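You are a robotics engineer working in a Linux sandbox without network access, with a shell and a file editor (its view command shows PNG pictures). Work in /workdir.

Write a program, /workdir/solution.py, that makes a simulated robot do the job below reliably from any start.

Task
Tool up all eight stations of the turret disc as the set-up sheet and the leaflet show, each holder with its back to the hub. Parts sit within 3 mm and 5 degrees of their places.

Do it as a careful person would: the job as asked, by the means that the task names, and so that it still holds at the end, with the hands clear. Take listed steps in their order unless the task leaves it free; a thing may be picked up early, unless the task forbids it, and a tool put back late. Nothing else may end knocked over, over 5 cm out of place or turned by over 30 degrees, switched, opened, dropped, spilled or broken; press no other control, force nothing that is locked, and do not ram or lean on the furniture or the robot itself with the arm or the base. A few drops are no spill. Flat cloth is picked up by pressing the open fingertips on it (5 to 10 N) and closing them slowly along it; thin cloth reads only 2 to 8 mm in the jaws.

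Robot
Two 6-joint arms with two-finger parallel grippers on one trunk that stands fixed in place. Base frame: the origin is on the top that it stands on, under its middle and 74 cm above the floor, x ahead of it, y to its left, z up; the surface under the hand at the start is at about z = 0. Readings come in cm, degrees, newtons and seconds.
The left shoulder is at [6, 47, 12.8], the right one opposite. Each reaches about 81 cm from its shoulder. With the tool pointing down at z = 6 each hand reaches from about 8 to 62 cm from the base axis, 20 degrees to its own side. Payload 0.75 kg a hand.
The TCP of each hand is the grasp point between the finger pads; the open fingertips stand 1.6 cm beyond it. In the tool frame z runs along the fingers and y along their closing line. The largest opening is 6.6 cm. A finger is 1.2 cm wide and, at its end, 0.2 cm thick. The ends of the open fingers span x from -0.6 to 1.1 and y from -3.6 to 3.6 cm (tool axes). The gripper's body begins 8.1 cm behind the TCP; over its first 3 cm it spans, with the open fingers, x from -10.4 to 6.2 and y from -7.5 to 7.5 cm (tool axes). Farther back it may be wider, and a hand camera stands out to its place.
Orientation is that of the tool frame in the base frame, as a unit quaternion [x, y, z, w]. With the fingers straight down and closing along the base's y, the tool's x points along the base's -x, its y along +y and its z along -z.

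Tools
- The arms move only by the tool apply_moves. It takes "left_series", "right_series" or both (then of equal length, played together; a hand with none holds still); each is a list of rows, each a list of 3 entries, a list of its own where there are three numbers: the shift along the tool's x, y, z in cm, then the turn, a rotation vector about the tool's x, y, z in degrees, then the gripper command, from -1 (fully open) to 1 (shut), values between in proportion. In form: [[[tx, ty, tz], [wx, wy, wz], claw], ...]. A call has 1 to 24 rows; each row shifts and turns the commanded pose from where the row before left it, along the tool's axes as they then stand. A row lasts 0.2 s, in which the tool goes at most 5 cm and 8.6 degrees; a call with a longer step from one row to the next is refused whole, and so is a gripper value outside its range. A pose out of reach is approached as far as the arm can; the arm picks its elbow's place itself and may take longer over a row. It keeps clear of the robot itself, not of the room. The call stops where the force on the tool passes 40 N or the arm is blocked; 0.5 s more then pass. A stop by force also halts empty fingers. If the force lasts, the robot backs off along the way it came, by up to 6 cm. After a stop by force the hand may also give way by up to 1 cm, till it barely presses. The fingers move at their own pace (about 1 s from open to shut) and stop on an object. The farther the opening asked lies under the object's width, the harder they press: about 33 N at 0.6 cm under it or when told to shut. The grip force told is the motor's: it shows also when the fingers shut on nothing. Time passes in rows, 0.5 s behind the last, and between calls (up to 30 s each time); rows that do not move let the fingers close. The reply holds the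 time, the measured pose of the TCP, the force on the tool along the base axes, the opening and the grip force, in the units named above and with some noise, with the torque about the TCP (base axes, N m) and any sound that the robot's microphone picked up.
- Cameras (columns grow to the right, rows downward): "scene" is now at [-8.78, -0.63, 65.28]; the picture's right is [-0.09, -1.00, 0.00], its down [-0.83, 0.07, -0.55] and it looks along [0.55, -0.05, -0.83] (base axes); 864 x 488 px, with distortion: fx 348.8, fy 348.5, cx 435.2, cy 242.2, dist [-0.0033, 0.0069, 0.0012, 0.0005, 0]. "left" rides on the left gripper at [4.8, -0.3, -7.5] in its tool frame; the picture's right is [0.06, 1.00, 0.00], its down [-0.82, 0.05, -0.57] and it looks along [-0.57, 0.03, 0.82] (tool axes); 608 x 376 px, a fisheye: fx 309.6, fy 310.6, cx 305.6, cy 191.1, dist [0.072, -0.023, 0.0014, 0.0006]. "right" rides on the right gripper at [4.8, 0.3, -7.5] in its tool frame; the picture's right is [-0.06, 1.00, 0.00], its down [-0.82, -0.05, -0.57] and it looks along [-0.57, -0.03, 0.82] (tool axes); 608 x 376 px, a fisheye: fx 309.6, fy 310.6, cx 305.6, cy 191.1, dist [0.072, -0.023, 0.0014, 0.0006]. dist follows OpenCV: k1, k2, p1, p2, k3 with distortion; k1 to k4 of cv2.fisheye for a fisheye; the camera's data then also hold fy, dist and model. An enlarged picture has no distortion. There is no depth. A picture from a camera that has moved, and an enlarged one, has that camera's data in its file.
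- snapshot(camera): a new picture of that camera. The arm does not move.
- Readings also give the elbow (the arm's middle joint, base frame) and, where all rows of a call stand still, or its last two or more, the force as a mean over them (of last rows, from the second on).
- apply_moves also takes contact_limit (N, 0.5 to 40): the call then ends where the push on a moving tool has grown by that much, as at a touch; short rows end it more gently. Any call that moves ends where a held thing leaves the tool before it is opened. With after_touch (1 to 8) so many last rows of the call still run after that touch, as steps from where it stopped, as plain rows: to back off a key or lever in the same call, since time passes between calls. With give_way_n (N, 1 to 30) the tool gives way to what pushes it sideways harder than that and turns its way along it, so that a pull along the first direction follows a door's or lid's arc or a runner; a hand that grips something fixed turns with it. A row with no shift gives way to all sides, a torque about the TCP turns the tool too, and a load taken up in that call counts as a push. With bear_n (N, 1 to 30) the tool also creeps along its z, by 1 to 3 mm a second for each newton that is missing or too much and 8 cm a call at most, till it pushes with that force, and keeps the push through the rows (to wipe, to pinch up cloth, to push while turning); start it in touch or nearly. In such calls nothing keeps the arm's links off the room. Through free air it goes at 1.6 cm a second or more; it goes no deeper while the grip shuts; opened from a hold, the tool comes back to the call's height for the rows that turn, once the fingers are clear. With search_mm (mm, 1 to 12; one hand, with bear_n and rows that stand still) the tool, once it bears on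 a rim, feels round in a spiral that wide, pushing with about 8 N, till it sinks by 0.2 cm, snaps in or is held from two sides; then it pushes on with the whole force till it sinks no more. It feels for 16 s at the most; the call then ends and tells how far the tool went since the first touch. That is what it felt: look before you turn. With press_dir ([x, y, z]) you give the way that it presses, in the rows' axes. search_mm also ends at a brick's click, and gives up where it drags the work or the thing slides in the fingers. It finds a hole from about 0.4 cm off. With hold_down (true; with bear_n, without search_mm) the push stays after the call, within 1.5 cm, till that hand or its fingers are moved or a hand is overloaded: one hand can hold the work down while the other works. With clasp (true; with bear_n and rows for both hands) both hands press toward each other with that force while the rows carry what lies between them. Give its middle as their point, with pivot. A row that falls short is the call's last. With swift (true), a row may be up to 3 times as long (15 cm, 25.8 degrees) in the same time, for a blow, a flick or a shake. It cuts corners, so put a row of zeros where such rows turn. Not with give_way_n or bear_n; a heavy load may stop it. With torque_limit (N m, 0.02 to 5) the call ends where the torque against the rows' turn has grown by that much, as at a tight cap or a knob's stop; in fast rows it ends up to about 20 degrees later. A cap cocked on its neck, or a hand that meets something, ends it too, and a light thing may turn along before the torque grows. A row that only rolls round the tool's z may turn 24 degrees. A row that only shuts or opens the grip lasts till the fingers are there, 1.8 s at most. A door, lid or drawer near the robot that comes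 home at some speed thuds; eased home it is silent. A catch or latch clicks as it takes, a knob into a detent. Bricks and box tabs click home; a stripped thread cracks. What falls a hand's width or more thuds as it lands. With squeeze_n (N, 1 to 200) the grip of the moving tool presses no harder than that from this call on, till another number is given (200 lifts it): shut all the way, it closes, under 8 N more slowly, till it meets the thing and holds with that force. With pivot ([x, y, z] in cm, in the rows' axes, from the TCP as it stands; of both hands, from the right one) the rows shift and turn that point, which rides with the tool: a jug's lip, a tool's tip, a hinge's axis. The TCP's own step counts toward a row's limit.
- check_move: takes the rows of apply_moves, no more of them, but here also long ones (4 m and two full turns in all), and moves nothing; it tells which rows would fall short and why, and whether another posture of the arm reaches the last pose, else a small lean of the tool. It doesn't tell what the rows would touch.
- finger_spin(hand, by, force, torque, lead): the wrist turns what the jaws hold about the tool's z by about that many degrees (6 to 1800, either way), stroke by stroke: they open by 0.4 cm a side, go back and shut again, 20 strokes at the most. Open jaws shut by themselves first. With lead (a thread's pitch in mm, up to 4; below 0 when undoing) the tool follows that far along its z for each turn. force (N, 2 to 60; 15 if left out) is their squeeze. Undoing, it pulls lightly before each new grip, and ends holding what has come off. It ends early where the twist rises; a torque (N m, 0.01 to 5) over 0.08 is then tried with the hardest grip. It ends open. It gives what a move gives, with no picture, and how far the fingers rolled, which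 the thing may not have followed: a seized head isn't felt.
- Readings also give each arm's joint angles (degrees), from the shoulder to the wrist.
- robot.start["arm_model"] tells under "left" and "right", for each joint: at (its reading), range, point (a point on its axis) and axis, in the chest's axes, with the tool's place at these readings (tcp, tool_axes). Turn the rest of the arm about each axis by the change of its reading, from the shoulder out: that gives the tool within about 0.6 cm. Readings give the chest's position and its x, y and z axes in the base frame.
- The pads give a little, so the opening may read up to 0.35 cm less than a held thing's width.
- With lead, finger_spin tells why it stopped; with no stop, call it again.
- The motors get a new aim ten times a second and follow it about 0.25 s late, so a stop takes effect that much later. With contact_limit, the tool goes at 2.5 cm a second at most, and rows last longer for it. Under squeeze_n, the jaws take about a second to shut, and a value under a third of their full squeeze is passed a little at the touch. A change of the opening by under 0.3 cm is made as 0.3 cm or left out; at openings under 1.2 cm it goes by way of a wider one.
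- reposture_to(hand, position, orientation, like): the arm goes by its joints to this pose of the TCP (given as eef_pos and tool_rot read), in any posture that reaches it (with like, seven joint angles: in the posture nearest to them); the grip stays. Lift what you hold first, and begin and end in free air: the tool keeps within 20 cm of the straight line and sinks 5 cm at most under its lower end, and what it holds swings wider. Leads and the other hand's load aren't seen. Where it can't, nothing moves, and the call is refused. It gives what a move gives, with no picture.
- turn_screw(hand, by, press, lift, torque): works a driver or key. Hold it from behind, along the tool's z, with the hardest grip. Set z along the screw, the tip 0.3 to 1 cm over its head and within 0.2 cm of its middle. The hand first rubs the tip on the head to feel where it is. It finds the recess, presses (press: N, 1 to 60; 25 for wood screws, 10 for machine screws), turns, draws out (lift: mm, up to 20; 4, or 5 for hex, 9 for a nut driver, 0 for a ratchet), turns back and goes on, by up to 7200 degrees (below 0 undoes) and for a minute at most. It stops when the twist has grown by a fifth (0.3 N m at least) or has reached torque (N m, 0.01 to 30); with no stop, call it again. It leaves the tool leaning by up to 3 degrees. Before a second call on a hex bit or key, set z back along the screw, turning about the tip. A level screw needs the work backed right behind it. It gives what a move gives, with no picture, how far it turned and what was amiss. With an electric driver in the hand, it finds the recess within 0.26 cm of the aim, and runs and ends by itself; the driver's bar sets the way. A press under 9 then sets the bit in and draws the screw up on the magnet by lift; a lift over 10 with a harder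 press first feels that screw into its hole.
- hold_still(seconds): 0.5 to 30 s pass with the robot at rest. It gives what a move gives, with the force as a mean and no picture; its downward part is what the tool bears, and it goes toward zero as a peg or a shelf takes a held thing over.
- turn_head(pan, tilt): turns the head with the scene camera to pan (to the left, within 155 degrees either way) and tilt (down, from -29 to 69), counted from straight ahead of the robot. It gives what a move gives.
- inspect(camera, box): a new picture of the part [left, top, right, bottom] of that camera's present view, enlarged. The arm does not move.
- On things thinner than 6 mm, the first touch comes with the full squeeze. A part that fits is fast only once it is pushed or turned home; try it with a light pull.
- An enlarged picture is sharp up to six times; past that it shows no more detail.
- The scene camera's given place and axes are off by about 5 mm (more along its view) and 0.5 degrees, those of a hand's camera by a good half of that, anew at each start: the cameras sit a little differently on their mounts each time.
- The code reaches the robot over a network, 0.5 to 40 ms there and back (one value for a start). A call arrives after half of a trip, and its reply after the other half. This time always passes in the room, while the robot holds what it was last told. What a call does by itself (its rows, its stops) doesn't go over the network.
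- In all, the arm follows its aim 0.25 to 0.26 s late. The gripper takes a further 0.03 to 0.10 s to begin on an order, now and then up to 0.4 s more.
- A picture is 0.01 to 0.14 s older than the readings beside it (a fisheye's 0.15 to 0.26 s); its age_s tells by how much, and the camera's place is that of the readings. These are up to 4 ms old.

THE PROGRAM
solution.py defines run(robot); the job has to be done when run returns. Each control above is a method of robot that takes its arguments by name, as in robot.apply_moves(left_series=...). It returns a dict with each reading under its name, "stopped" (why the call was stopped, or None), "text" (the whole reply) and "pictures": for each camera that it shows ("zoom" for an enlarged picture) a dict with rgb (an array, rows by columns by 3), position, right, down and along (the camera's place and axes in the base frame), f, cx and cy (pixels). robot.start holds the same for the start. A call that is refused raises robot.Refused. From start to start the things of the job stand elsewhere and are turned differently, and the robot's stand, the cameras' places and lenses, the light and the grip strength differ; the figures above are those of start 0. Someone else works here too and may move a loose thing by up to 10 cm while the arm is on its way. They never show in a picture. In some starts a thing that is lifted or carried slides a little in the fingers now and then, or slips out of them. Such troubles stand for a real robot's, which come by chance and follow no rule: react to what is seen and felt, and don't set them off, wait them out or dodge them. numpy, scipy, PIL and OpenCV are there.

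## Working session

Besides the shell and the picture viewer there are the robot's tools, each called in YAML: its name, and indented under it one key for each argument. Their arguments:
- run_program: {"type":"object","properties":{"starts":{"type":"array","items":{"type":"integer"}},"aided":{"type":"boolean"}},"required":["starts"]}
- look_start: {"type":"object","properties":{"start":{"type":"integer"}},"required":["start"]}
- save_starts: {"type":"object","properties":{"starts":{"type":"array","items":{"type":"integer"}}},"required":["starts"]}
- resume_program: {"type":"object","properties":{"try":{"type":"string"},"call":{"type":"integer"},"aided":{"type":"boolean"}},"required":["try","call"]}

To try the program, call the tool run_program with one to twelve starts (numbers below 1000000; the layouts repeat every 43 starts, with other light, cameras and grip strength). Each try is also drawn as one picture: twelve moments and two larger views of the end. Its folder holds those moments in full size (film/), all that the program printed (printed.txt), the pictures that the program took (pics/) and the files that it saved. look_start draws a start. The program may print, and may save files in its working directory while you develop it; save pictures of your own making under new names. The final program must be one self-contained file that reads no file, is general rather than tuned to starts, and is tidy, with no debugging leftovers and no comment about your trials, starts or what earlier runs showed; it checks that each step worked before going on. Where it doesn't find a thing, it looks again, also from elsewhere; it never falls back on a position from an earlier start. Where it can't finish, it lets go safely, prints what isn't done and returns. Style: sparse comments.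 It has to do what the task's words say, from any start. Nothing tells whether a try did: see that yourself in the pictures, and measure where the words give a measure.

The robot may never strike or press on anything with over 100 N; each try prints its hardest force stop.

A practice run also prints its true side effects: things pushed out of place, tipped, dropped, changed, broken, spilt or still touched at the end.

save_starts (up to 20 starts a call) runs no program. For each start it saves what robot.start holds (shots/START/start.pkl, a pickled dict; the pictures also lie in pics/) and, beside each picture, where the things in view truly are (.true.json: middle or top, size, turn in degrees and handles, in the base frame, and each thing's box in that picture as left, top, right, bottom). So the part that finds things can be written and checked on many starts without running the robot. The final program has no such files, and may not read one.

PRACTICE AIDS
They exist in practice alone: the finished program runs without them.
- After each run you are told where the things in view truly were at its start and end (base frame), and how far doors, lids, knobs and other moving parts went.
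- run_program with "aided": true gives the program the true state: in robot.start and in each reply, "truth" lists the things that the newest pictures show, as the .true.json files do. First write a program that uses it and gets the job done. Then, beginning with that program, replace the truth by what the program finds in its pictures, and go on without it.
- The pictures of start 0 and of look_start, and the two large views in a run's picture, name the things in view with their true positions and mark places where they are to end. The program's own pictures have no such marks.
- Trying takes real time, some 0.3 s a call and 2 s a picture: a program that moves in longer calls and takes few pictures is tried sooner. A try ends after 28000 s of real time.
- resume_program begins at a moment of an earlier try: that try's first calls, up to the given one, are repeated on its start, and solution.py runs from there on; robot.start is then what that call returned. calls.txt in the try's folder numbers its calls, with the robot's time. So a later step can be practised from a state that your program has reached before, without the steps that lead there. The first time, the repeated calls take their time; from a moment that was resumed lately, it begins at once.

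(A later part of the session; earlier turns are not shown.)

```bash
cd /workdir && cat src/c_arm.py
```

```text
# ---------------------------------------------------------------- the arms

UPPER_ARM, FOREARM, HAND = np.array([5.955, 0, 30.0]), 30.0, 19.97
MAX_GAP = 6.6
TABLE_GIVE = 0.2  # the fingertips may come this much nearer to the table than to other things
TOOL_IN_WRIST = ry(np.pi / 2)


def chain(q):
    """The elbow, the wrist, the forearm's axes and the tool's pose, from the shoulder."""
    upper = rz(q[..., 0]) @ ry(q[..., 1])
    elbow = upper @ UPPER_ARM
    fore = upper @ ry(q[..., 2] - np.pi / 2)
    wrist = elbow + FOREARM * fore[..., 0]
    R = fore @ rx(q[..., 3]) @ ry(q[..., 4]) @ rx(q[..., 5]) @ TOOL_IN_WRIST
    return elbow, wrist, fore, pose(R, wrist + HAND * R[..., 2])


def joints_for(T, longest=np.inf):
    """The inverse of chain, with the elbow up and the wrist bent; NaN where out of reach."""
    w = T[..., :3, 3] - HAND * T[..., :3, 2]
    waist, r, z = np.arctan2(w[..., 1], w[..., 0]), np.hypot(w[..., 0], w[..., 1]), w[..., 2]
    upper, d = norm(UPPER_ARM), np.minimum(np.hypot(r, z), longest)
    with np.errstate(invalid="ignore"):
        rise = np.arctan2(z, r) + np.arccos((upper ** 2 + d ** 2 - FOREARM ** 2) / (2 * upper * d))
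    shoulder = np.arctan2(UPPER_ARM[2], UPPER_ARM[0]) - rise
    pitch = -np.arctan2(z - upper * np.sin(rise), r - upper * np.cos(rise))
    M = (rz(waist) @ ry(pitch)).swapaxes(-1, -2) @ T[..., :3, :3] @ TOOL_IN_WRIST.T
    return np.stack([waist, shoulder, pitch - shoulder + np.pi / 2, np.arctan2(M[..., 1, 0], -M[..., 2, 0]),
                     np.arccos(M[..., 0, 0].clip(-1, 1)), np.arctan2(M[..., 0, 1], M[..., 0, 2])], -1)


def gravity(q, at_elbow=9.4, at_wrist=3.9, at_hand=8.8, reach=9):
    """The torque on each joint, in N m, of these weights in N: by default, roughly the arm's own."""
    elbow, wrist, fore, T = chain(q)
    upper = (at_elbow + at_wrist + at_hand) * elbow
    hand = at_hand * reach * T[..., :3, 2]
    lower = (at_wrist + at_hand) * (wrist - elbow) + hand
    moments = np.stack([0 * hand, upper + lower, lower, hand, hand, 0 * hand], -2)
    axes = np.stack([fore[..., 1]] * 3 + [fore[..., 0]] + [(fore @ rx(q[..., 3]))[..., 1]] * 2, -2)
    return (moments[..., 0] * axes[..., 1] - moments[..., 1] * axes[..., 0]) / 100


def camera_pose(picture):
    R = np.column_stack([picture["right"], picture["down"], picture["along"]])
    return pose(Rotation.from_matrix(R).as_matrix(), picture["position"])


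def segment_distance(P, a, b):
    d, P = (b - a)[:, None], P - a[:, None]
    t = ((P * d).sum(-1) / (d * d).sum(-1)).clip(0, 1)
    return norm(P - t[..., None] * d, axis=-1).min(1)


class Lag:
    """Learns how far each joint stays behind its command: by sag, by friction against its last way, by a burden."""

    def __init__(self):
        self.weights = rad([[0, 0, 0.17, 0, 0], [0, -0.15, 0.33, 0.055, -0.24], [0, -0.12, 0.33, 0.03, -0.22],
                            [0, -0.35, 0.17, 0, -1.05], [0, -0.2, 0.2, 0, -0.8], [0, 0, 0.14, 0, 0]])
        self.cov = np.tile(np.diag(rad([0.3, 0.08, 0.1, 0.03, 0.04]) ** 2), (6, 1, 1))
        self.rest, self.rest_at = np.zeros(6), np.zeros(6)

    @staticmethod
    def terms(q, way, burden):
        own = gravity(q)
        return np.stack([np.ones_like(own), own, way, way * np.abs(own), gravity(q, 0, 0, burden, HAND)], -1)

    def local(self, q):
        """What the model left unexplained at the last stop; it holds only nearby."""
        return self.rest * np.exp(-np.abs(q - self.rest_at).sum(-1, keepdims=True) / 0.4)

    def __call__(self, q, way, burden):
        return (self.terms(q, way, burden) * self.weights).sum(-1) + self.local(q)

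    def learn(self, q, way, burden, lag, travel):
        expected = self(q, way, burden)
        self.cov[:, 0, 0] += rad(0.02) ** 2 + rad(0.1) ** 2 * min(travel, 1)
        for j, terms in enumerate(self.terms(q, way, burden)):
            miss = lag[j] - terms @ self.weights[j]
            spread = self.cov[j] @ terms
            total = terms @ spread + rad(0.12) ** 2 + miss ** 2 / 9
            self.weights[j] += spread * miss / total
            self.cov[j] -= np.outer(spread, spread) / total
        modelled = self(q, way, burden) - self.local(q)
        self.rest, self.rest_at = (0.2 * expected + 0.8 * lag - modelled).clip(-rad(0.5), rad(0.5)), q


class Arm:
    # The error model: joint offsets, joint flex under load, the base's shift, the camera's shift and turn.
    ERROR_SPREAD = np.r_[rad([5] * 6), rad([0.01, 0.3, 0.5, 1, 1, 0.01]), [0.7] * 3, [0.35] * 3, rad([0.4] * 3)]

    def __init__(self, robot, name):
        self.robot, self.name, self.side = robot, name, 1 if name == "left" else -1
        self.shoulder = robot.start["chest position"] + np.array(robot.start["arm_model"][name]["point"][1])
        self.limits = rad([[-76.7, 62] if self.side > 0 else [-62, 76.7], [-80, 66], [24, 163],
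                           [-165, 165], [14, 118], [-168, 168]])
        self.error, self.lag, self.way = np.zeros(21), Lag(), np.zeros(6)
        self.load, self.grip, self.width, self.in_doubt = None, None, None, False
        self.claw, self.failed = -1.0, []
        self.read(robot.start)
        self.aim = self.nominal(self.q)
        self.lens = {key: value for key, value in robot.start["pictures"][name].items() if key != "rgb"}
        self.size = np.array(robot.start["pictures"][name]["rgb"].shape[1::-1])
        self.mount = inv(self.aim) @ camera_pose(self.lens)

    def read(self, reply):
        R = Rotation.from_quat(reply[self.name + "_tool_rot"]).as_matrix()
        self.q = joints_for(pose(R, reply[self.name + "_eef_pos"] - self.shoulder), norm(UPPER_ARM) + FOREARM - 1e-6)
        self.gap, self.angles = reply[self.name + "_finger_gap"], list(reply[self.name + "_joint angles"])
        self.force = np.r_[reply[self.name + "_wrist_force"], reply[self.name + "_moment"]]

    def nominal(self, q):
        return shift(self.shoulder) @ chain(q)[3]

    def tool(self, q=None, error=None):
        """Where the tool truly is at these joint readings."""
        q, e = self.q if q is None else q, self.error if error is None else error
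        return shift(e[12:15]) @ self.nominal(q + e[:6] + e[6:12] * gravity(q))

    def camera(self, q=None, error=None):
        return self.tool(q, error) @ twist((self.error if error is None else error)[15:]) @ self.mount

    def solve(self, T, slack=0.0):
        """The joint readings that truly put the tool at T; NaN where it can't get there."""
        q = joints_for(shift(-self.shoulder - self.error[12:15]) @ T) - self.error[:6]
        q = q - self.error[6:12] * gravity(q)
        q = (q + np.pi) % (2 * np.pi) - np.pi
        within = q.clip(*self.limits.T)
        return np.where((np.abs(q - within) <= slack).all(-1, keepdims=True), within, np.nan)

    def bodies(self, q=None, gap=None):
        """The gripper and the two links, as things."""
        q = self.q if q is None else q
        elbow, wrist, fore, _ = chain(q)
        upper = np.column_stack([unit(elbow), fore[:, 1], np.cross(unit(elbow), fore[:, 1])])
        return [Thing(gripper_shape(self.gap if gap is None else gap), self.tool(q)),
                Thing(LINK, pose(upper, self.shoulder)), Thing(LINK, pose(fore, self.shoulder + elbow))]

    def clearance(self, q, things, gap, load=None):
        """The room left at each posture: to the things, the table and the arm itself. load: (shape, its grip)."""
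        T, hand = self.tool(q), gripper_shape(gap)
        elbow, wrist, _, nominal = chain(q)
        room = np.full(len(q), FAR)
        for shape, poses in [(hand, T)] + ([(load[0], T @ inv(load[1]))] if load else []):
            room = np.minimum(room, (poses[:, 2, :3] @ shape.skin.T).min(1) + poses[:, 2, 3] + TABLE_GIVE)
            for thing in things:
                room = np.minimum(room, clearance(shape, poses, thing.shape, thing.T))
        t = np.linspace(0, 1, 7)[:, None]
        links = self.shoulder + np.concatenate([(elbow[:, None] * t)[:, 4:], (elbow + 0)[:, None] * (1 - t)
                                                + wrist[:, None] * t], 1)
        for thing in things:
            if move(thing.T, thing.shape.mid)[2] + thing.shape.radius > 12:
                room = np.minimum(room, thing.distance(links, FAR + 4).min(1) - 4)
        P = move(nominal, hand.skin[hand.skin[:, 2] > -15.5][::2])
        own = np.min([np.maximum(np.hypot(P[..., 0], P[..., 1]) - 10.7, P[..., 2] + 5.3).min(1),
                      segment_distance(P, 0 * elbow, elbow) - 6,
                      segment_distance(P, elbow, wrist + 0.15 * (elbow - wrist)) - 3], 0)
        return np.where(own > 0, room, np.minimum(room, own))

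    def rows(self, aims):
        steps = untwist(inv(np.concatenate([self.aim[None], aims[:-1]])) @ aims)
        return [[d[:3].tolist(), deg(d[3:]).tolist(), self.claw] for d in steps]

    def allowed(self, path):
        """Asks the robot whether it can follow this path."""
        path = self.paced([self.q, *path], 3.5)
        path = path[np.linspace(0, len(path) - 1, min(24, len(path))).astype(int)]
        try:
            reply = self.robot.check_move(**{self.name + "_series": self.rows(self.nominal(path))})
        except self.robot.Refused:
            return True
        dbg.when("fall short" in reply["text"], "   check_move:", reply["text"][:150])
        return "fall short" not in reply["text"]

    def paced(self, path, speed):
        """One posture a row along the path, at up to that many cm a row, easing in and out."""
        path = np.array(path)
        dense = np.vstack([path[:1]] + [np.linspace(a, b, int(np.abs(b - a).max() / 0.03) + 2)[1:]
                                        for a, b in zip(path, path[1:])])
        T = self.nominal(dense)
        d = untwist(inv(T[:-1]) @ T[1:])
        done = np.r_[0, np.cumsum(np.maximum(norm(d[:, :3], axis=1) / speed, norm(d[:, 3:], axis=1) / rad(7)) + 1e-9)]
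        count = int(done[-1] + min(done[-1], 2.3)) + 1
        ease = np.minimum(np.minimum(np.arange(count), np.arange(count)[::-1]) * 0.35 + 0.25, 1)
        at = np.cumsum(ease) / ease.sum() * done[-1]
        return np.stack([np.interp(at, done, joint) for joint in dense.T], 1)

    def send(self, aims):
        for first in range(0, len(aims), 24):
            batch = aims[first:first + 24]
            try:
                reply = self.robot.apply_moves(**{self.name + "_series": self.rows(batch)})
            except self.robot.Refused as refusal:
                raise Trouble(f"a move of the {self.name} arm was refused: {refusal}") from refusal
            self.read(reply)
            self.aim = batch[-1]
            short = [key for key in reply if "out of reach" in key]
            if reply["stopped"] or short:
                dbg("   STOP", self.name, deg(self.q).round(1), reply["text"][:900])
                self.aim, self.way = self.nominal(self.q), np.zeros(6)
                raise Trouble(f"the {self.name} arm stopped: {reply['stopped'] or reply[short[0]]}")

    def follow(self, path, speed=3.5, free=True, lift=0.0):
        """Goes through these postures, commanding beyond each by the lag that is to be expected.

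        free: nothing is touched on the way. lift: the tool is to pull up with so many newtons besides.
        """
        start, path = self.q, self.paced([self.q, *path], speed)
        ways, turned = [], start
        for q in path:
            moved = np.abs(q - turned) > rad([0.04, 0.04, 0.04, 0.1, 0.1, 0.15])
            self.way, turned = np.where(moved, np.sign(q - turned), self.way), np.where(moved, q, turned)
            ways.append(self.way)
        burden = lift + (self.load.kind.weight if self.load else 0)
        commands = path + self.lag(path, np.array(ways), burden)
        aims = [self.aim]
        for T in self.nominal(commands):
            d = untwist(inv(aims[-1]) @ T)
            parts = int(max(norm(d[:3]) / 4.9, norm(d[3:]) / rad(8.5))) + 1
            aims += [aims[-1] @ twist(d * k / parts) for k in range(1, parts + 1)]
        self.send(np.array(aims[1:] + aims[-1:]))
        dbg.data("follow", self.name, start, path[-1], commands[-1], self.way, self.q, self.force, free, burden, dbg.n)
        if free:
            self.lag.learn(self.q, self.way, burden, commands[-1] - self.q, np.abs(self.q - start).sum())

    def line(self, *poses, speed=1.0, free=True, lift=0.0):
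        """Moves the tool straight from each of the poses to the next."""
        dense = []
        for A, B in zip((self.tool(), *poses), poses):
            d = untwist(inv(A) @ B)
            dense += list(A @ twist(np.linspace(0, 1, int(norm(d[:3])) + 2)[1:, None] * d))
        q = self.solve(np.array(dense), slack=rad(0.8))
        if np.isnan(q[-1, 0]) or np.abs(q[-1] - self.q).max() > 1.5:
            dbg("   no line", self.name, deg(self.q).round(1), deg(joints_for(shift(-self.shoulder) @ B)).round(1), d)
            raise Trouble(f"the {self.name} arm can't go on in a straight line")
        self.follow(q[~np.isnan(q[:, 0])], speed, free, lift)

    def glide(self, T, away, steps, point=np.zeros(3)):
        """Nears T in short steps, each of which corrects the last. Returns by how much the point misses its place."""
        for step in steps:
            self.line(shift(step * away) @ T)
            miss = move(self.tool(), point) - move(T, point) - step * away
            dbg("   glide", step, miss, deg(untwist(self.tool() @ inv(T))[3:]))
            if step < steps[0] and norm(miss) > (1.0 if self.load else 0.5):
                raise Trouble(f"something is in the way of the {self.name} hand")
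        return miss

    def slide(self, T, way, mouth):
        """Slides the load up or down its hole to T; where it sticks, with a push and a wobble. Returns the way left."""
        tip = move(inv(self.grip), -self.load.kind.depth * Z)
        push, left = 0, (T - self.tool())[:3, 3] @ way
        for _ in range(16):
            inside = mouth[2] - move(self.tool(), tip)[2] > 0.4
            if left < 0.1 or push > (16 if inside and left > 0.4 else 8):
                break
            poses = [shift(-max(left - (0.3 if push else 0.7), 0) * way) @ T]
            if push and inside and left > 0.4:
                weak = unit(T[:3, 1] * [1, 1, 0])
                poses = (turned(poses[0], mouth, weak, (1 + push / 4, -1 - push / 4))
                         + turned(poses[0], mouth, np.cross(weak, Z), (push / 8, -push / 8)) + poses)
            self.line(*poses, speed=0.35 if push else 1.0, free=False, lift=push * way[2])
            left, before = (T - self.tool())[:3, 3] @ way, left
            dbg("   slide", push, len(poses), (self.tool() - T)[:3, 3], deg(untwist(self.tool() @ inv(T))[3:]), self.force[:3])
            push = push + 4 if before - left < 0.2 else push if before - left < 0.5 else max(push - 4, 0)
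        return left

    def relax(self):
        self.way = np.zeros(6)
        self.follow([self.q], free=False)

    def jaws(self, gap):
        self.claw = float(np.clip(1 - 2 * gap / MAX_GAP, -1, 1))
        self.send(self.aim[None])

    def sync(self):
        """Commands the present pose outright, so that the rows count from a known pose. A straight elbow is bent."""
        self.way, bend = np.zeros(6), max(rad(27) - self.q[2], 0)
        T = self.nominal(self.q + self.lag(self.q, self.way, 0) + bend * np.array([0, -0.5, 1, 0, -0.5, 0]))
        like = (self.angles + deg(bend) * np.array([0, -0.5, 0, 1, 0, -0.5, 0])).tolist()
        try:
            self.read(self.robot.reposture_to(hand=self.name, position=T[:3, 3].tolist(), like=like,
                                              orientation=Rotation.from_matrix(T[:3, :3]).as_quat().tolist()))
        except self.robot.Refused:
            dbg("   sync refused")
            return
        self.aim = T

    def look(self, target, radius):
        """An enlarged picture of the ball of that radius round the target."""
        p = move(inv(self.camera()), target)
        angle, k = np.arctan2(np.hypot(*p[:2]), p[2]), self.lens["dist"]
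        bent = angle * (1 + sum(k[i] * angle ** (2 * i + 2) for i in range(4)))
        centre = self.lens["f"] * bent * unit(p[:2]) + [self.lens["cx"], self.lens["cy"]]
        centre = centre.clip(20, self.size - 20)
        half = np.minimum(self.lens["f"] * np.arctan(radius / norm(p)), np.minimum(centre, self.size - centre))
        box = np.r_[centre - half, centre + half].astype(int).tolist()
        return View(self.robot.inspect(camera=self.name, box=box)["pictures"]["zoom"], self, norm(p))
```

```bash
cd /workdir && cat src/d_vision.py src/e_cell.py
```

```text
# ---------------------------------------------------------------- pictures

class View:
    """A hand camera's undistorted picture, with the place it was taken from."""

    def __init__(self, picture, arm, distance):
        self.rgb, self.f, self.centre = picture["rgb"], picture["f"], np.array([picture["cx"], picture["cy"]])
        self.size = np.array(self.rgb.shape[1::-1])
        self.arm, self.q, self.gap, self.others = arm, arm.q, arm.gap, []
        self.grain = max(1, self.f / distance / 15)  # tolerances in pixels grow by this in close views
        self.place()
        dbg.view(self, picture)

    def place(self):
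        self.T = self.arm.camera(self.q)
        self.own = self.arm.bodies(self.q, self.gap)
        self.own[0] = Thing(fingers_shape(round(self.gap * 10) / 10), self.own[0].T)

    def log(self):
        return cv2.GaussianBlur(4000 * np.log(self.rgb + np.float32(25)), (0, 0), 0.8).astype(np.uint16)

    def edge_maps(self):
        """For eight directions, at a smaller size: how surely an edge across that direction lies nearby."""
        k = 0.5 / self.grain
        small = cv2.resize(self.log.astype(np.float32) / 100, None, fx=k, fy=k, interpolation=cv2.INTER_AREA)
        gx, gy = cv2.Sobel(small, -1, 1, 0) / 8, cv2.Sobel(small, -1, 0, 1) / 8
        xx, xy, yy = (gx * gx).mean(2), (gx * gy).mean(2), (gy * gy).mean(2)
        size, angle = np.sqrt(xx + yy), np.arctan2(2 * xy, xx - yy)
        strength = size ** 2 / (size ** 2 + 1.5 ** 2)
        maps = [strength * np.cos(angle - k * np.pi / 4).clip(0) ** 2 for k in range(8)]
        return np.array([255 * cv2.GaussianBlur(cv2.dilate(m, np.ones((3, 3))), (0, 0), 1) for m in maps], np.uint8)

    def tones(self):
        """Each pixel's redness, blueness and brightness."""
        r, g, b = np.log(cv2.GaussianBlur(self.rgb.astype(np.float32), (0, 0), 1) + 6).transpose(2, 0, 1)
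        return np.dstack([r - g, b - g, (r + g + b) / 3])

    def hues(self):
        red, blue, light = (self.tones() - self.arm.table_tone).transpose(2, 0, 1)
        cool = blue - red / 2
        tests = {RED: (red > 0.3) & (red > -1.2 * blue), BRASS: blue < -0.22,
                 BLUE: (cool > 0.35) & (light > -1), STEEL: (cool > 0.06) | (light < -1.5)}
        return np.select(list(tests.values()), list(tests), TABLE).astype(np.uint8)

    def pixels(self, P):
        return P[..., :2] / np.maximum(P[..., 2:], 0.5) * self.f + self.centre

    def project(self, P):
        return self.pixels(move(inv(self.T), P))

    def visible(self, P, things=()):
        u, eye = self.project(P), self.T[:3, 3]
        seen = ((u > 3) & (u < self.size - 4)).all(1)
        if not seen.any():
            return seen
        mid = P[seen].mean(0)
        ray, spread = mid - eye, norm(P[seen] - mid, axis=1).max()
        for thing, grow in [(t, 0.2) for t in self.own + self.others] + [(t, -0.02) for t in things]:
            c = move(thing.T, thing.shape.mid) - eye
            if norm(c - np.clip(c @ ray / (ray @ ray), 0, 1) * ray) < thing.shape.radius + spread + 0.3:
                back = inv(thing.T)
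                seen[seen] = ~thing.shape.hides(move(back, eye), move(back, P[seen]), grow)
        return seen

    def edges(self, shape, T, things=()):
        """The shape's visible edge points, their pixels and their normals in the picture."""
        eye = move(inv(T), self.T[:3, 3])
        rows = shape.edges(eye)
        rows = rows[~shape.hides(eye, rows[:, 6:])]
        rows = rows[self.visible(move(T, rows[:, :3]), things)]
        u = self.project(move(T, rows[:, :3]))
        t = unit(self.project(move(T, rows[:, :3] + 0.01 * rows[:, 3:6])) - u)
        n = np.c_[-t[:, 1], t[:, 0]]
        if len(u) > 1:
            # Two edges that nearly coincide would both claim the same line in the picture: the nearer one stays.
            away = norm(rows[:, :3] - eye, axis=1)
            spacing = self.f * shape.step / away.mean()
            i, j = cKDTree(u).query_pairs(0.6 * spacing + 3, output_type="ndarray").T
            double = ((np.abs((t[i] * t[j]).sum(1)) > 0.95) & (np.abs(((u[i] - u[j]) * n[i]).sum(1)) < 2 + self.grain)
                      & (norm(rows[i, :3] - rows[j, :3], axis=1) > 2.5 * shape.step))
            single = np.ones(len(u), bool)
            single[np.where(away[i] > away[j], i, j)[double]] = False
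            rows, u, n = rows[single], u[single], n[single]
        return rows[:, :3], u, n

    def sample(self, image, P):
        u = self.project(P).round().astype(int).clip(0, self.size - 1)
        return image[u[..., 1], u[..., 0]]

    def scan(self, shape, T, offsets, things=(), most=160):
        """The summed edge evidence for the shape at T and each offset, and the number of points behind it."""
        P, _, n = self.edges(shape, T, things)
        count = len(P)
        if count < 8:
            return np.zeros(len(offsets)), 0
        keep = np.linspace(0, count - 1, min(count, most)).astype(int)
        maps, back = self.edge_maps, inv(self.T)
        layer = np.round(np.arctan2(n[keep, 1], n[keep, 0]) * 8 / np.pi).astype(int) % 8
        P = move(back @ T, P[keep]).T.astype(np.float32)[:, None]
        x, y, z = P + (back[:3, :3] @ offsets.T).astype(np.float32)[..., None]
        f, cx, cy = np.float32(np.r_[self.f, self.centre + 0.5] * 0.5 / self.grain)
        scale = f / np.maximum(z, 0.5)
        col = (x * scale + cx).astype(np.int32).clip(0, maps.shape[2] - 1)
        row = (y * scale + cy).astype(np.int32).clip(0, maps.shape[1] - 1)
        return maps[layer, row, col].mean(1) * count / 255, count

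    def probe(self, u, n, reach):
        """The offset of the likeliest edge along each normal, and its weight."""
        steps = np.arange(-reach - 2, reach + 3)
        t = np.c_[n[:, 1], -n[:, 0]]
        profile = 0
        for k in (-1.5, 0, 1.5):
            at = ((u + k * t)[:, None] + n[:, None] * steps[:, None]).astype(np.float32)
            profile = profile + cv2.remap(self.log, at, None, cv2.INTER_LINEAR, borderMode=cv2.BORDER_REPLICATE) / 300
        slope = norm(profile[:, 2:] - profile[:, :-2], axis=2) / 2
        a, b, c = slope[:, :-2], slope[:, 1:-1], slope[:, 2:]
        weight = np.where((b > a) & (b >= c) & (b > 1), b / (b + 3), 0)
        best = np.arange(len(u)), (weight * np.exp(-0.5 * (steps[2:-2] / (0.6 * reach)) ** 2)).argmax(1)
        between = 0.5 * (a - c)[best] / np.minimum((a - 2 * b + c)[best], -1e-6)
        return steps[2:-2][best[1]] + between * (weight[best] > 0), weight[best]


class Fit:
    """A shape's pose refined on the edges in the views.

    It starts from T, which is trusted to within the spread: three shifts and three turns in the frame.
    """

    def __init__(self, views, shape, T, spread, things=(), frame=None, reaches=(12, 8, 5, 3)):
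        frame = shift(move(T, shape.mid)) if frame is None else frame
        base, prior, d = inv(frame) @ T, np.diag(1 / np.square(spread)), np.zeros(6)
        self.T, self.score, self.count, self.worth, self.information = T, 0.0, 0, 0.0, 0 * prior
        for reach in reaches:
            found = []
            for view in views:
                P, u, n = view.edges(shape, frame @ twist(d) @ base, things)
                if len(P) >= 8:
                    slack = view.grain ** 0.6
                    offset, weight = view.probe(u, n, round(reach * slack))
                    found.append((view, move(base, P), n / slack, ((u * n).sum(1) + offset) / slack, weight))
            if not found:
                return
            for step in range(3):
                scale, terms, D = max(0.7, reach / (2.5 + step)), [], twist(d)
                for view, P, n, goal, weight in found:
                    A, P = inv(view.T) @ frame, P @ D[:3, :3].T
                    C = move(A, P + d[:3])
                    slope = np.c_[n, -(n * C[:, :2]).sum(1) / C[:, 2]] / C[:, 2:] * view.f @ A[:3, :3]
                    terms.append(np.c_[slope, np.cross(P, slope), goal - (view.pixels(C) * n).sum(1), weight])
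                terms = np.vstack(terms)
                J, miss, weight = terms[:, :6], terms[:, 6], terms[:, 7]
                w = 0.25 * weight / (1 + (miss / scale) ** 2) ** 2 / max(1, scale) ** 2
                self.information = J.T @ (J * w[:, None])
                d = d + np.linalg.solve(self.information + prior, J.T @ (w * miss) - prior @ d)
        self.T, self.count = frame @ twist(d) @ base, len(miss)
        self.score = float((weight * np.exp(-0.5 * (miss / 1.2) ** 2)).mean())
        self.worth = self.count * shape.step * (self.score - 0.2)


def grid(span_x, span_y, step):
    x, y = (step * np.arange(-round(span / step), round(span / step) + 1) for span in (span_x, span_y))
    return np.array([[a, b, 0] for a in x for b in y])


def search(views, shape, poses, offsets, things=(), chance=0.3):
    """Each pose at its best offset, the best first, with its evidence beyond what chance would give."""
    found = []
    for T in poses:
        total = np.zeros(len(offsets))
        for view in views:
            evidence, count = view.scan(shape, T, offsets, things)
            total += evidence - chance * count
        found.append((total.max() * shape.step, shift(offsets[total.argmax()]) @ T))
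    return sorted(found, key=lambda item: -item[0])


def refit(view, shape, T, guesses, offsets, spread, things, frame=None):
    """The best fit from T, the guesses and the offsets; the farther from T, the better it has to be."""
    def merit(fit):
        return fit.worth * (1 - 0.2 * min(1, apart(shape, fit.T, T) / 0.45) ** 2)

    fits = [Fit([view], shape, T, np.divide(spread, 5), things, frame, (7, 5, 3))]
    fits += [Fit([view], shape, start, spread, things, frame)
             for _, start in [(0, T)] + search([view], shape, guesses, offsets, things)[:5]]
    return max(fits, key=merit)


# ---------------------------------------------------------------- the cell: moving about and finding the fixtures

LOOK_ABOVE_CENTRE = rad(22)
ROOM = 2.0  # kept on the way between places
FIXTURES = ("disc", "holder rack", "tool rack")
# A fixture's pose as seen from an arm's camera, with the root of that measurement's weight.
Sighting = collections.namedtuple("Sighting", "arm q name seen root")


class Cell:
    def __init__(self, robot):
        self.robot, self.rng = robot, np.random.default_rng(0)
        self.arms = [Arm(robot, "left"), Arm(robot, "right")]
        self.fixed = {"post": Thing(HEAD_POST, pose())}
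        self.fixed.update({arm.name: Thing(ARM_BASE, flat(*arm.shoulder[:2], 0)) for arm in self.arms})
        self.unknown = [Thing(block(12, 56, -62, 62, 0, 14), pose()), Thing(block(-2, 12, -35, 35, 0, 9), pose())]
        self.unknown += [Thing(STAND, flat(55, y, 0)) for y in (-42, 0, 42)]
        self.walls = [Thing(WALL, flat(0, y, 0)) for y in (-81, 81)]
        self.parts = [Part(kind) for kind, numbers in STEPS for _ in numbers]
        self.stacks = {number: [] for number in range(1, 9)}
        self.sightings = []

    def other(self, arm):
        return self.arms[arm is self.arms[0]]

    def scene(self, but=()):
        """All that is known to stand on the table."""
        return list(self.fixed.values()) + [p for p in self.parts if p not in but and p.T is not None and not p.arm]

    def seat(self, number):
        stack = self.stacks[number]
        return stack[-1].T @ stack[-1].kind.mouth if stack else self.fixed["disc"].T @ station(number)

    def table_area(self):
        return self.fixed["disc"].T[:3, 3] - 6 * X, (32, 60)

    def on_table(self, P):
        return (np.abs(P - self.fixed["disc"].T[:3, 3])[:, :2] < [38, 62]).all(1)

    def top_at(self, place):
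        for name, top in (("disc", DISC_TOP), ("holder rack", RACK_TOP), ("tool rack", RACK_TOP)):
            thing = self.fixed.get(name)
            if thing and thing.distance([[*place[:2], 3.2]])[0] < 0:
                return top
        return 0.0

    def holes(self, kind):
        """Where such a part's frame lies in each of the racks' holes that take it."""
        holders, tools = self.fixed["holder rack"].T, self.fixed["tool rack"].T
        if kind.is_drill:
            return [move(tools, [x, y, 0.4 + kind.depth]) for x, y, radius in DRILL_HOLES
                    if 0 < radius - kind.shank < 0.3]
        return [move(T, [x, y, RACK_TOP]) for T, holes in ((holders, HOLDER_HOLES), (tools, TOOL_HOLES))
                for x, y, radius in holes if 0.1 < radius - kind.shank < 0.3]

    def obstacles(self, arm, but=(), alone=False):
        """What the arm has to keep clear of; alone: as if the other arm were away."""
        things, other = self.scene(but) + self.unknown + self.walls, self.other(arm)
        if not alone:
            things += other.bodies()
            if other.load and other.load not in but:
                things.append(Thing(other.load.shape, other.tool() @ inv(other.grip)))
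        return things

    # ------------------------------------------------------------ moving

    def route(self, arm, goal, load, room, widening):
        """Postures that lead to the goal, or None. Away from both ends the room kept widens at that rate."""
        start, things, gap = arm.q, self.obstacles(arm), arm.gap
        ends = np.array([start, goal])
        end_room, end_place = arm.clearance(ends, things, gap, load), arm.tool(ends)[:, :3, 3]

        def free(a, b):
            T = arm.tool(np.linspace(a, b, 5))
            sweep = norm(np.diff(move(T, [[0, 0, 4], [-10, 0, -12], [0, 7, -9]]), axis=0), axis=2).max(1).sum()
            q = np.linspace(a, b, int(sweep / 1.5) + 2)
            for some in (q[2::5], q):
                if len(some):
                    away = norm(arm.tool(some)[:, None, :3, 3] - end_place, axis=2)
                    needed = (np.minimum(0.8 * end_room, end_room - 0.1) + widening * away).min(1).clip(None, room)
                    if (arm.clearance(some, things, gap, load) < needed).any():
                        return False
            return True

        def ways_out(q):
            yield q
            T = arm.tool(q)
            inward = unit((arm.shoulder - T[:3, 3]) * [1, 1, 0])
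            for step in (3 * Z, 7 * Z, -6 * T[:3, 2], 7 * Z + 5 * inward, 13 * Z, 12 * Z + 10 * inward,
                         8 * Z - 8 * inward, 20 * Z + 8 * inward):
                via = arm.solve(shift(step) @ T)
                if not np.isnan(via[0]) and np.abs(via - q).max() < 1.2 and free(q, via):
                    yield via

        def length(path):
            return (np.abs(np.diff(path, axis=0)) * [3, 3, 2, 1, 1, 0.7]).max(1).sum()

        if free(start, goal):
            return [goal]
        outs, ins = list(ways_out(start)), list(ways_out(goal))
        for a, b in sorted(itertools.product(outs, ins), key=lambda via: length([start, *via, goal]))[1:30]:
            if free(a, b):
                return [a, b, goal]
        trees = [[start, q] for q in outs], [[goal, q] for q in ins]
< truncated lines 297-300 >
...1) * step).clip(*arm.limits.T)
            if free(branch[-1], via):
                trees[side].append(branch + [via])
                rest = min(trees[1 - side], key=lambda path: length([via, *path[::-1]]))
                if free(via, rest[-1]):
                    return (branch + [via] + rest[::-1])[::1 - 2 * side][1:]
        return None

    def travel(self, arm, goal, creep=True):
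        """Goes to that posture, if there is a way. creep: a narrow one will do too, taken slowly."""
        load = arm.load and (arm.load.shape, arm.grip)
        for room, widening, speed in [(ROOM, 0.2, 3.0 if load else 4.0)] + creep * [(1.3, 0.03, 1.5)]:
            path = self.route(arm, goal, load, room, widening)
            if path is not None and arm.allowed(path):
                dbg.when(speed < 2 or len(path) > 3, "   narrow way", arm.name, len(path), speed)
                arm.follow(path, speed)
                return True
        dbg("   no way", arm.name, path is None, deg(arm.q).round(), deg(goal).round())
        return False

    def park(self, arm):
        postures = [rad([waist * arm.side, -38, 105, 0, 75, 0]) for waist in (10, -10, 30)]
        return any(np.abs(q - arm.q).max() < 0.1 for q in postures) or any(self.travel(arm, q) for q in postures)

    def back_off(self, arm):
        """Takes the hand out of a tight place: upward with a load, or else along its fingers."""
        load, T = arm.load and (arm.load.shape, arm.grip), arm.tool()
        if arm.clearance(arm.q[None], self.obstacles(arm), arm.gap, load)[0] < 1:
            arm.line(shift(LIFT * Z if load else -APPROACH * T[:3, 2]) @ T, free=False)

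    def viewpoints(self, arm, targets, distance, tilt=(0, 40), heading=(-180, 180), count=600):
        """Random postures that look at the targets, with the directions in which they look."""
        targets = np.atleast_2d(targets)[self.rng.integers(len(np.atleast_2d(targets)), size=count)]
        draw = [rad(self.rng.uniform(*limits, count)) for limits in (heading, tilt, (-180, 180))]
        R = rz(draw[0]) @ ry(np.pi - draw[1]) @ rz(draw[2])
        eye = targets - R[:, :, 2] * self.rng.uniform(*distance, (count, 1))
        q = arm.solve(pose(R @ rx(-LOOK_ABOVE_CENTRE), eye) @ inv(arm.mount))
        ok = ~np.isnan(q[:, 0])
        return q[ok], eye[ok], targets[ok]

    def go_and_look(self, arm, options, cost, radius, but=()):
        """Goes to the cheapest viewpoint that is free and has the target in sight."""
        q, eyes, targets = options
        cost = cost + 0.25 * (np.abs(q - arm.q) * [2, 2, 1.5, 1, 1, 1]).max(1)
        things, load = self.obstacles(arm), arm.load and (arm.load.shape, arm.grip)
        tries = 0
        for i in np.argsort(cost)[:120]:
            if arm.clearance(q[i:i + 1], things, arm.gap, load)[0] < ROOM + 0.3:
                continue
            if any(t.shape.hides(move(inv(t.T), eyes[i]), move(inv(t.T), targets[i:i + 1]))[0]
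                   for t in self.scene(but) + self.other(arm).bodies()):
                continue
            if self.travel(arm, q[i], creep=tries > 3):
                return self.look(arm, targets[i], radius)
            tries += 1
            if tries == 6:
                break
        raise Trouble(f"the {arm.name} arm finds no place to look from")

    def look_closely(self, arm, part):
        """A view of the part from somewhere new, slanting down on it."""
        options = self.viewpoints(arm, part.centre, (15, 23), (25, 55), count=1200)
        alike = (unit(options[1] - part.centre) @ unit(arm.camera()[:3, 3] - part.centre)).clip(0.8)
        return self.go_and_look(arm, options, 5 * alike + self.rng.uniform(0, 0.3, len(alike)), 9, [part])

    def look(self, arm, target, radius):
        view = arm.look(target, radius)
        view.others = self.other(arm).bodies()
        return view

    # ------------------------------------------------------------ calibrating on the disc and the racks

    def sight(self, view, name, span=0.0, turns=(0,), heights=(0,)):
        """Looks for a fixture near where it is expected, and notes where the camera sees it."""
        thing = self.fixed[name]
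        things = [part for part in self.scene() if isinstance(part, Part)]
        starts = [thing.T]
        if span:
            poses = [shift(z * Z) @ thing.T @ pose(rz(rad(a))) for a in turns for z in heights]
            starts = [T for _, T in search([view], thing.shape, poses, grid(span, span, 0.5), things)[:4]]
        spread = [2, 2, 2, 0.15, 0.15, 0.15] if span else [0.4, 0.4, 0.4, 0.02, 0.02, 0.02]
        reaches = (20, 14, 9, 5, 3, 3) if span else (9, 6, 4, 3)
        fit = max((Fit([view], thing.shape, T, spread, things, view.T, reaches) for T in starts), key=lambda f: f.score)
        dbg("  sight", name, round(fit.score, 2), fit.count, untwist(inv(thing.T) @ fit.T).round(3))
        if fit.score < 0.3 or fit.count < 70:
            return None
        doubt = 4 * np.linalg.inv(fit.information + np.eye(6)) + np.diag(np.square([0.07] * 3 + [0.002] * 3))
        root = np.linalg.cholesky(np.linalg.inv(doubt)).T
        self.sightings.append(Sighting(view.arm, view.q, name, inv(view.T) @ fit.T, root))
        return fit.T

    def calibrate(self):
        """Fits both arms' errors and the fixtures' places to all sightings."""
        names = sorted({s.name for s in self.sightings})
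        rows = [[(s.q, names.index(s.name), s.seen, s.root) for s in self.sightings if s.arm is arm]
                for arm in self.arms]
        groups = [[np.array(column) for column in zip(*own)] for own in rows]

        def places(x):
            x = x[42:].reshape(-1, 3)
            return pose(rz(x[:, 2]), x * [1, 1, 0])

        def misses(x):
            out = [x[:42] / np.tile(Arm.ERROR_SPREAD, 2)]
            for arm, error, group in zip(self.arms, (x[:21], x[21:42]), groups):
                if group:
                    q, which, seen, root = group
                    d = untwist(inv(arm.camera(q, error)) @ places(x)[which] @ inv(seen))
                    r = (root @ d[..., None])[..., 0]
                    out.append((r / (1 + (r * r).sum(1, keepdims=True) / 20) ** 0.25).ravel())
            return np.concatenate(out)

        x = np.concatenate([arm.error for arm in self.arms]
                           + [[*self.fixed[n].T[:2, 3], yaw_of(self.fixed[n].T)] for n in names])
        x = least_squares(misses, x, method="lm", max_nfev=700).x
        self.arms[0].error, self.arms[1].error = x[:21], x[21:42]
        for name, T in zip(names, places(x)):
            self.fixed[name].T = T
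        dbg("  cal rms", np.sqrt(np.mean(misses(x)[42:] ** 2)).round(2), x[42:].round(2))

    def face_station_one(self, view):
        """Turns the disc's frame so that its -x lies where the red triangle points."""
        disc = self.fixed["disc"]
        P = grid(1.8, 1.8, 0.1) + HUB_TOP * Z
        sides = np.roll(TRIANGLE, 1, 0) - TRIANGLE
        inside = (np.cross(sides[:, None], P - TRIANGLE[:, None])[..., 2] > 0).all(0)
        match = []
        for k in range(8):
            c = view.sample(view.log, move(disc.T @ pose(rz(k * np.pi / 4)), P)) / 4000
            match.append(np.corrcoef(c[:, 0] - c[:, 2], inside)[0, 1])
        dbg("  triangle", np.round(match, 2))
        if not max(match) > 0.8:
            return False
        spin = pose(rz(np.argmax(match) * np.pi / 4))
        disc.T = disc.T @ spin
        self.sightings = [s._replace(seen=s.seen @ spin) if s.name == "disc" else s for s in self.sightings]
        return True

    def study_disc(self, arm):
        """Looks at the disc from postures as unlike as can be, which brings out the arm's errors."""
        seen = []
        for _ in range(12):
            first = "disc" not in self.fixed
            target = np.array([34.0, 0, 9]) if first else move(self.fixed["disc"].T, 9 * Z)
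            options = self.viewpoints(arm, target, (30, 38) if not seen else (23, 33), (0, 30 if not seen else 45))
            if seen:
                cost = -np.min([norm((options[0] - q) * [2, 2, 1.5, 1.3, 1.3, 0.7], axis=1) for q in seen], 0)
            else:
                cost = 2 * norm(unit(options[1] - target)[:, :2], axis=1)
            view = self.go_and_look(arm, options, cost, 30 if not seen else 18)
            if first:
                self.fixed["disc"] = Thing(DISC, shift(target * [1, 1, 0]))
            if seen:
                T = self.sight(view, "disc", 6 if len(seen) < 3 else 3, range(-10, 11, 5), (-1.2, 0, 1.2))
            else:
                T = self.sight(view, "disc", 18 if first else 9, range(-20, 21, 5), (-3, -1.5, 0, 1.5, 3))
            if T is None:
                if first:
                    del self.fixed["disc"]
                continue
            if first:
                self.fixed["disc"].T = flat(*T[:2, 3], yaw_of(T))
            seen.append(view.q)
            self.calibrate()
            view.place()
            if len(seen) >= 5 and (arm is self.arms[1] or self.face_station_one(view)):
                return
        raise Trouble("the disc was not found")

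    def find_rack(self, arm, name, shape, beside):
        guess = flat(*(self.fixed["disc"].T[:2, 3] + beside), 0)
        for attempt in range(4):
            target = move(guess, 9 * Z)
            options = self.viewpoints(arm, target, (24, 32), (0, 30))
            view = self.go_and_look(arm, options, self.rng.uniform(0, 0.3, len(options[0])), 20 + 3 * attempt)
            self.fixed[name] = Thing(shape, guess)
            T = self.sight(view, name, 6 + 4 * attempt, range(-10 - 10 * attempt, 11 + 10 * attempt, 5))
            if T is not None:
                self.fixed[name].T = flat(*T[:2, 3], yaw_of(T))
                self.calibrate()
                return view
            del self.fixed[name]
        raise Trouble(f"the {name} was not found")

    def find_stand(self, arm, views):
        """Finds the leaflet's or the sheet's stand behind the rack, by the border of its paper."""
        x, y = self.fixed["disc"].T[:2, 3] + [28, 32 * arm.side]
        poses = [flat(x, y + dy, rad(yaw)) for yaw in range(-20, 21, 2) for dy in range(-16, 17, 8)]
        border = STAND.marks[:, :3]
        outward = 0.45 * unit(np.cross(STAND.marks[:, 3:6], [-26.5, 0, 9.65]))
        outward *= np.sign(((border - border.mean(0)) * outward).sum(1))[:, None]

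        def contrast(T):
            inner, outer = move(T, border - outward), move(T, border + outward)
            seen = np.array([view.visible(inner, self.scene()) & view.visible(outer, self.scene()) for view in views])
            step = np.array([(view.sample(view.log, inner) / 480 - view.sample(view.log, outer) / 480).mean(1)
                             for view in views])
            return ((step.clip(-1, 1) * seen).sum(0) / seen.sum(0).clip(1)).sum()

        for attempt in range(3):
            for heading in ((-35, -10), (10, 35)):
                options = self.viewpoints(arm, [50, 30 * arm.side, 15], (36, 46), (45, 70), heading, 1500)
                views.append(self.go_and_look(arm, options, self.rng.uniform(0, 0.2, len(options[0])), 44))
            found = search(views, STAND, poses, grid(9, 4, 0.4), self.scene(), 0.15)[:16]
            T = max(found, key=lambda item: item[0] + 1.5 * contrast(item[1]))[1]
            fit = Fit(views, STAND, T, [1, 1, 0.1, 0.005, 0.005, 0.05], self.scene(), reaches=(8, 5, 3))
            dbg("  stand", round(fit.score, 2), fit.count, round(contrast(fit.T)), fit.T[:2, 3], dbg.true("leaflet", "set-up sheet"))
            if fit.score > 0.22 and contrast(fit.T) > 15:
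                self.fixed[arm.name + " stand"] = Thing(STAND, flat(*fit.T[:2, 3], yaw_of(fit.T)))
                return
        raise Trouble("a stand behind the racks was not found")

    def learn_table_tone(self, arm, views):
        P = self.table_spots() * [1, 1, 0] + 0.1 * Z
        arm.table_tone = np.median(np.vstack([view.sample(view.tones(), P[view.visible(P, self.scene())])
                                              for view in views]), 0)

    def table_spots(self):
        """Points a little above the table and the fixtures, where a part may lie."""
        P = grid(27, 60, 3) + [29, 0, 2]
        for name, top in (("disc", HUB_TOP), ("holder rack", RACK_TOP), ("tool rack", RACK_TOP)):
            if name in self.fixed:
                P[self.fixed[name].distance(P * [1, 1, 0] + 3.2 * Z) < 0, 2] = top + 2
        for thing in self.fixed.values():
            P = P[thing.distance(P) > 0.8]
        return P

    def survey(self, arm, spots, views, most=9):
        """Adds views until each of the spots has been seen well twice."""
        def well(eyes):
            rays = spots - eyes[:, None]
            return (norm(rays, axis=2) < 44) & (unit(rays)[..., 2] < -0.55)

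        def seen_in(view):
            return well(view.T[None, :3, 3])[0] & view.visible(spots, self.scene())

        times = sum((seen_in(view) * 1 for view in views), np.zeros(len(spots)))
        for _ in range(most):
            want = np.choose(times.clip(0, 2).astype(int), [3, 1, 0])
            if not want.any():
                break
            q, eyes, targets = options = self.viewpoints(arm, spots[want > 0], (27, 36), (0, 42), count=1200)
            ahead = (unit(spots - eyes[:, None]) * unit(targets - eyes)[:, None]).sum(2) > np.cos(rad(27))
            gain = (ahead & well(eyes)) @ want
            if not len(gain) or gain.max() < 5:
                break
            try:
                view = self.go_and_look(arm, options, -2 * gain / gain.max(), 22)
            except Trouble:
                break
            views.append(view)
            times += seen_in(view)
            dbg("  survey", arm.name, gain.max(), np.bincount(times.clip(0, 2).astype(int)))
            for name in FIXTURES:
                if name in self.fixed and view.visible(move(self.fixed[name].T, [[0, 0, 8]]))[0]:
                    self.sight(view, name, 1.5)

    def set_up(self):
        """Calibrates both arms, finds the fixtures and returns views of the whole table."""
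        for arm in self.arms:
            arm.sync()
            arm.jaws(1.0)
        self.park(self.arms[1])
        views = []
        for arm, rack in zip(self.arms, (("holder rack", HOLDER_RACK, (-2, 29)), ("tool rack", TOOL_RACK, (-3, -31)))):
            self.study_disc(arm)
            self.walls = [Thing(WALL, flat(0, self.fixed["disc"].T[1, 3] + y, 0)) for y in (-91, 91)]
            own, spots = [self.find_rack(arm, *rack)], self.table_spots()
            self.survey(arm, spots[spots[:, 1] * arm.side >= 0], own)
            self.calibrate()
            for view in own:
                view.place()
            self.find_stand(arm, list(own))
            self.learn_table_tone(arm, own)
            self.park(arm)
            views += own
        for view in views:
            view.place()
        self.unknown = []
        return views
```

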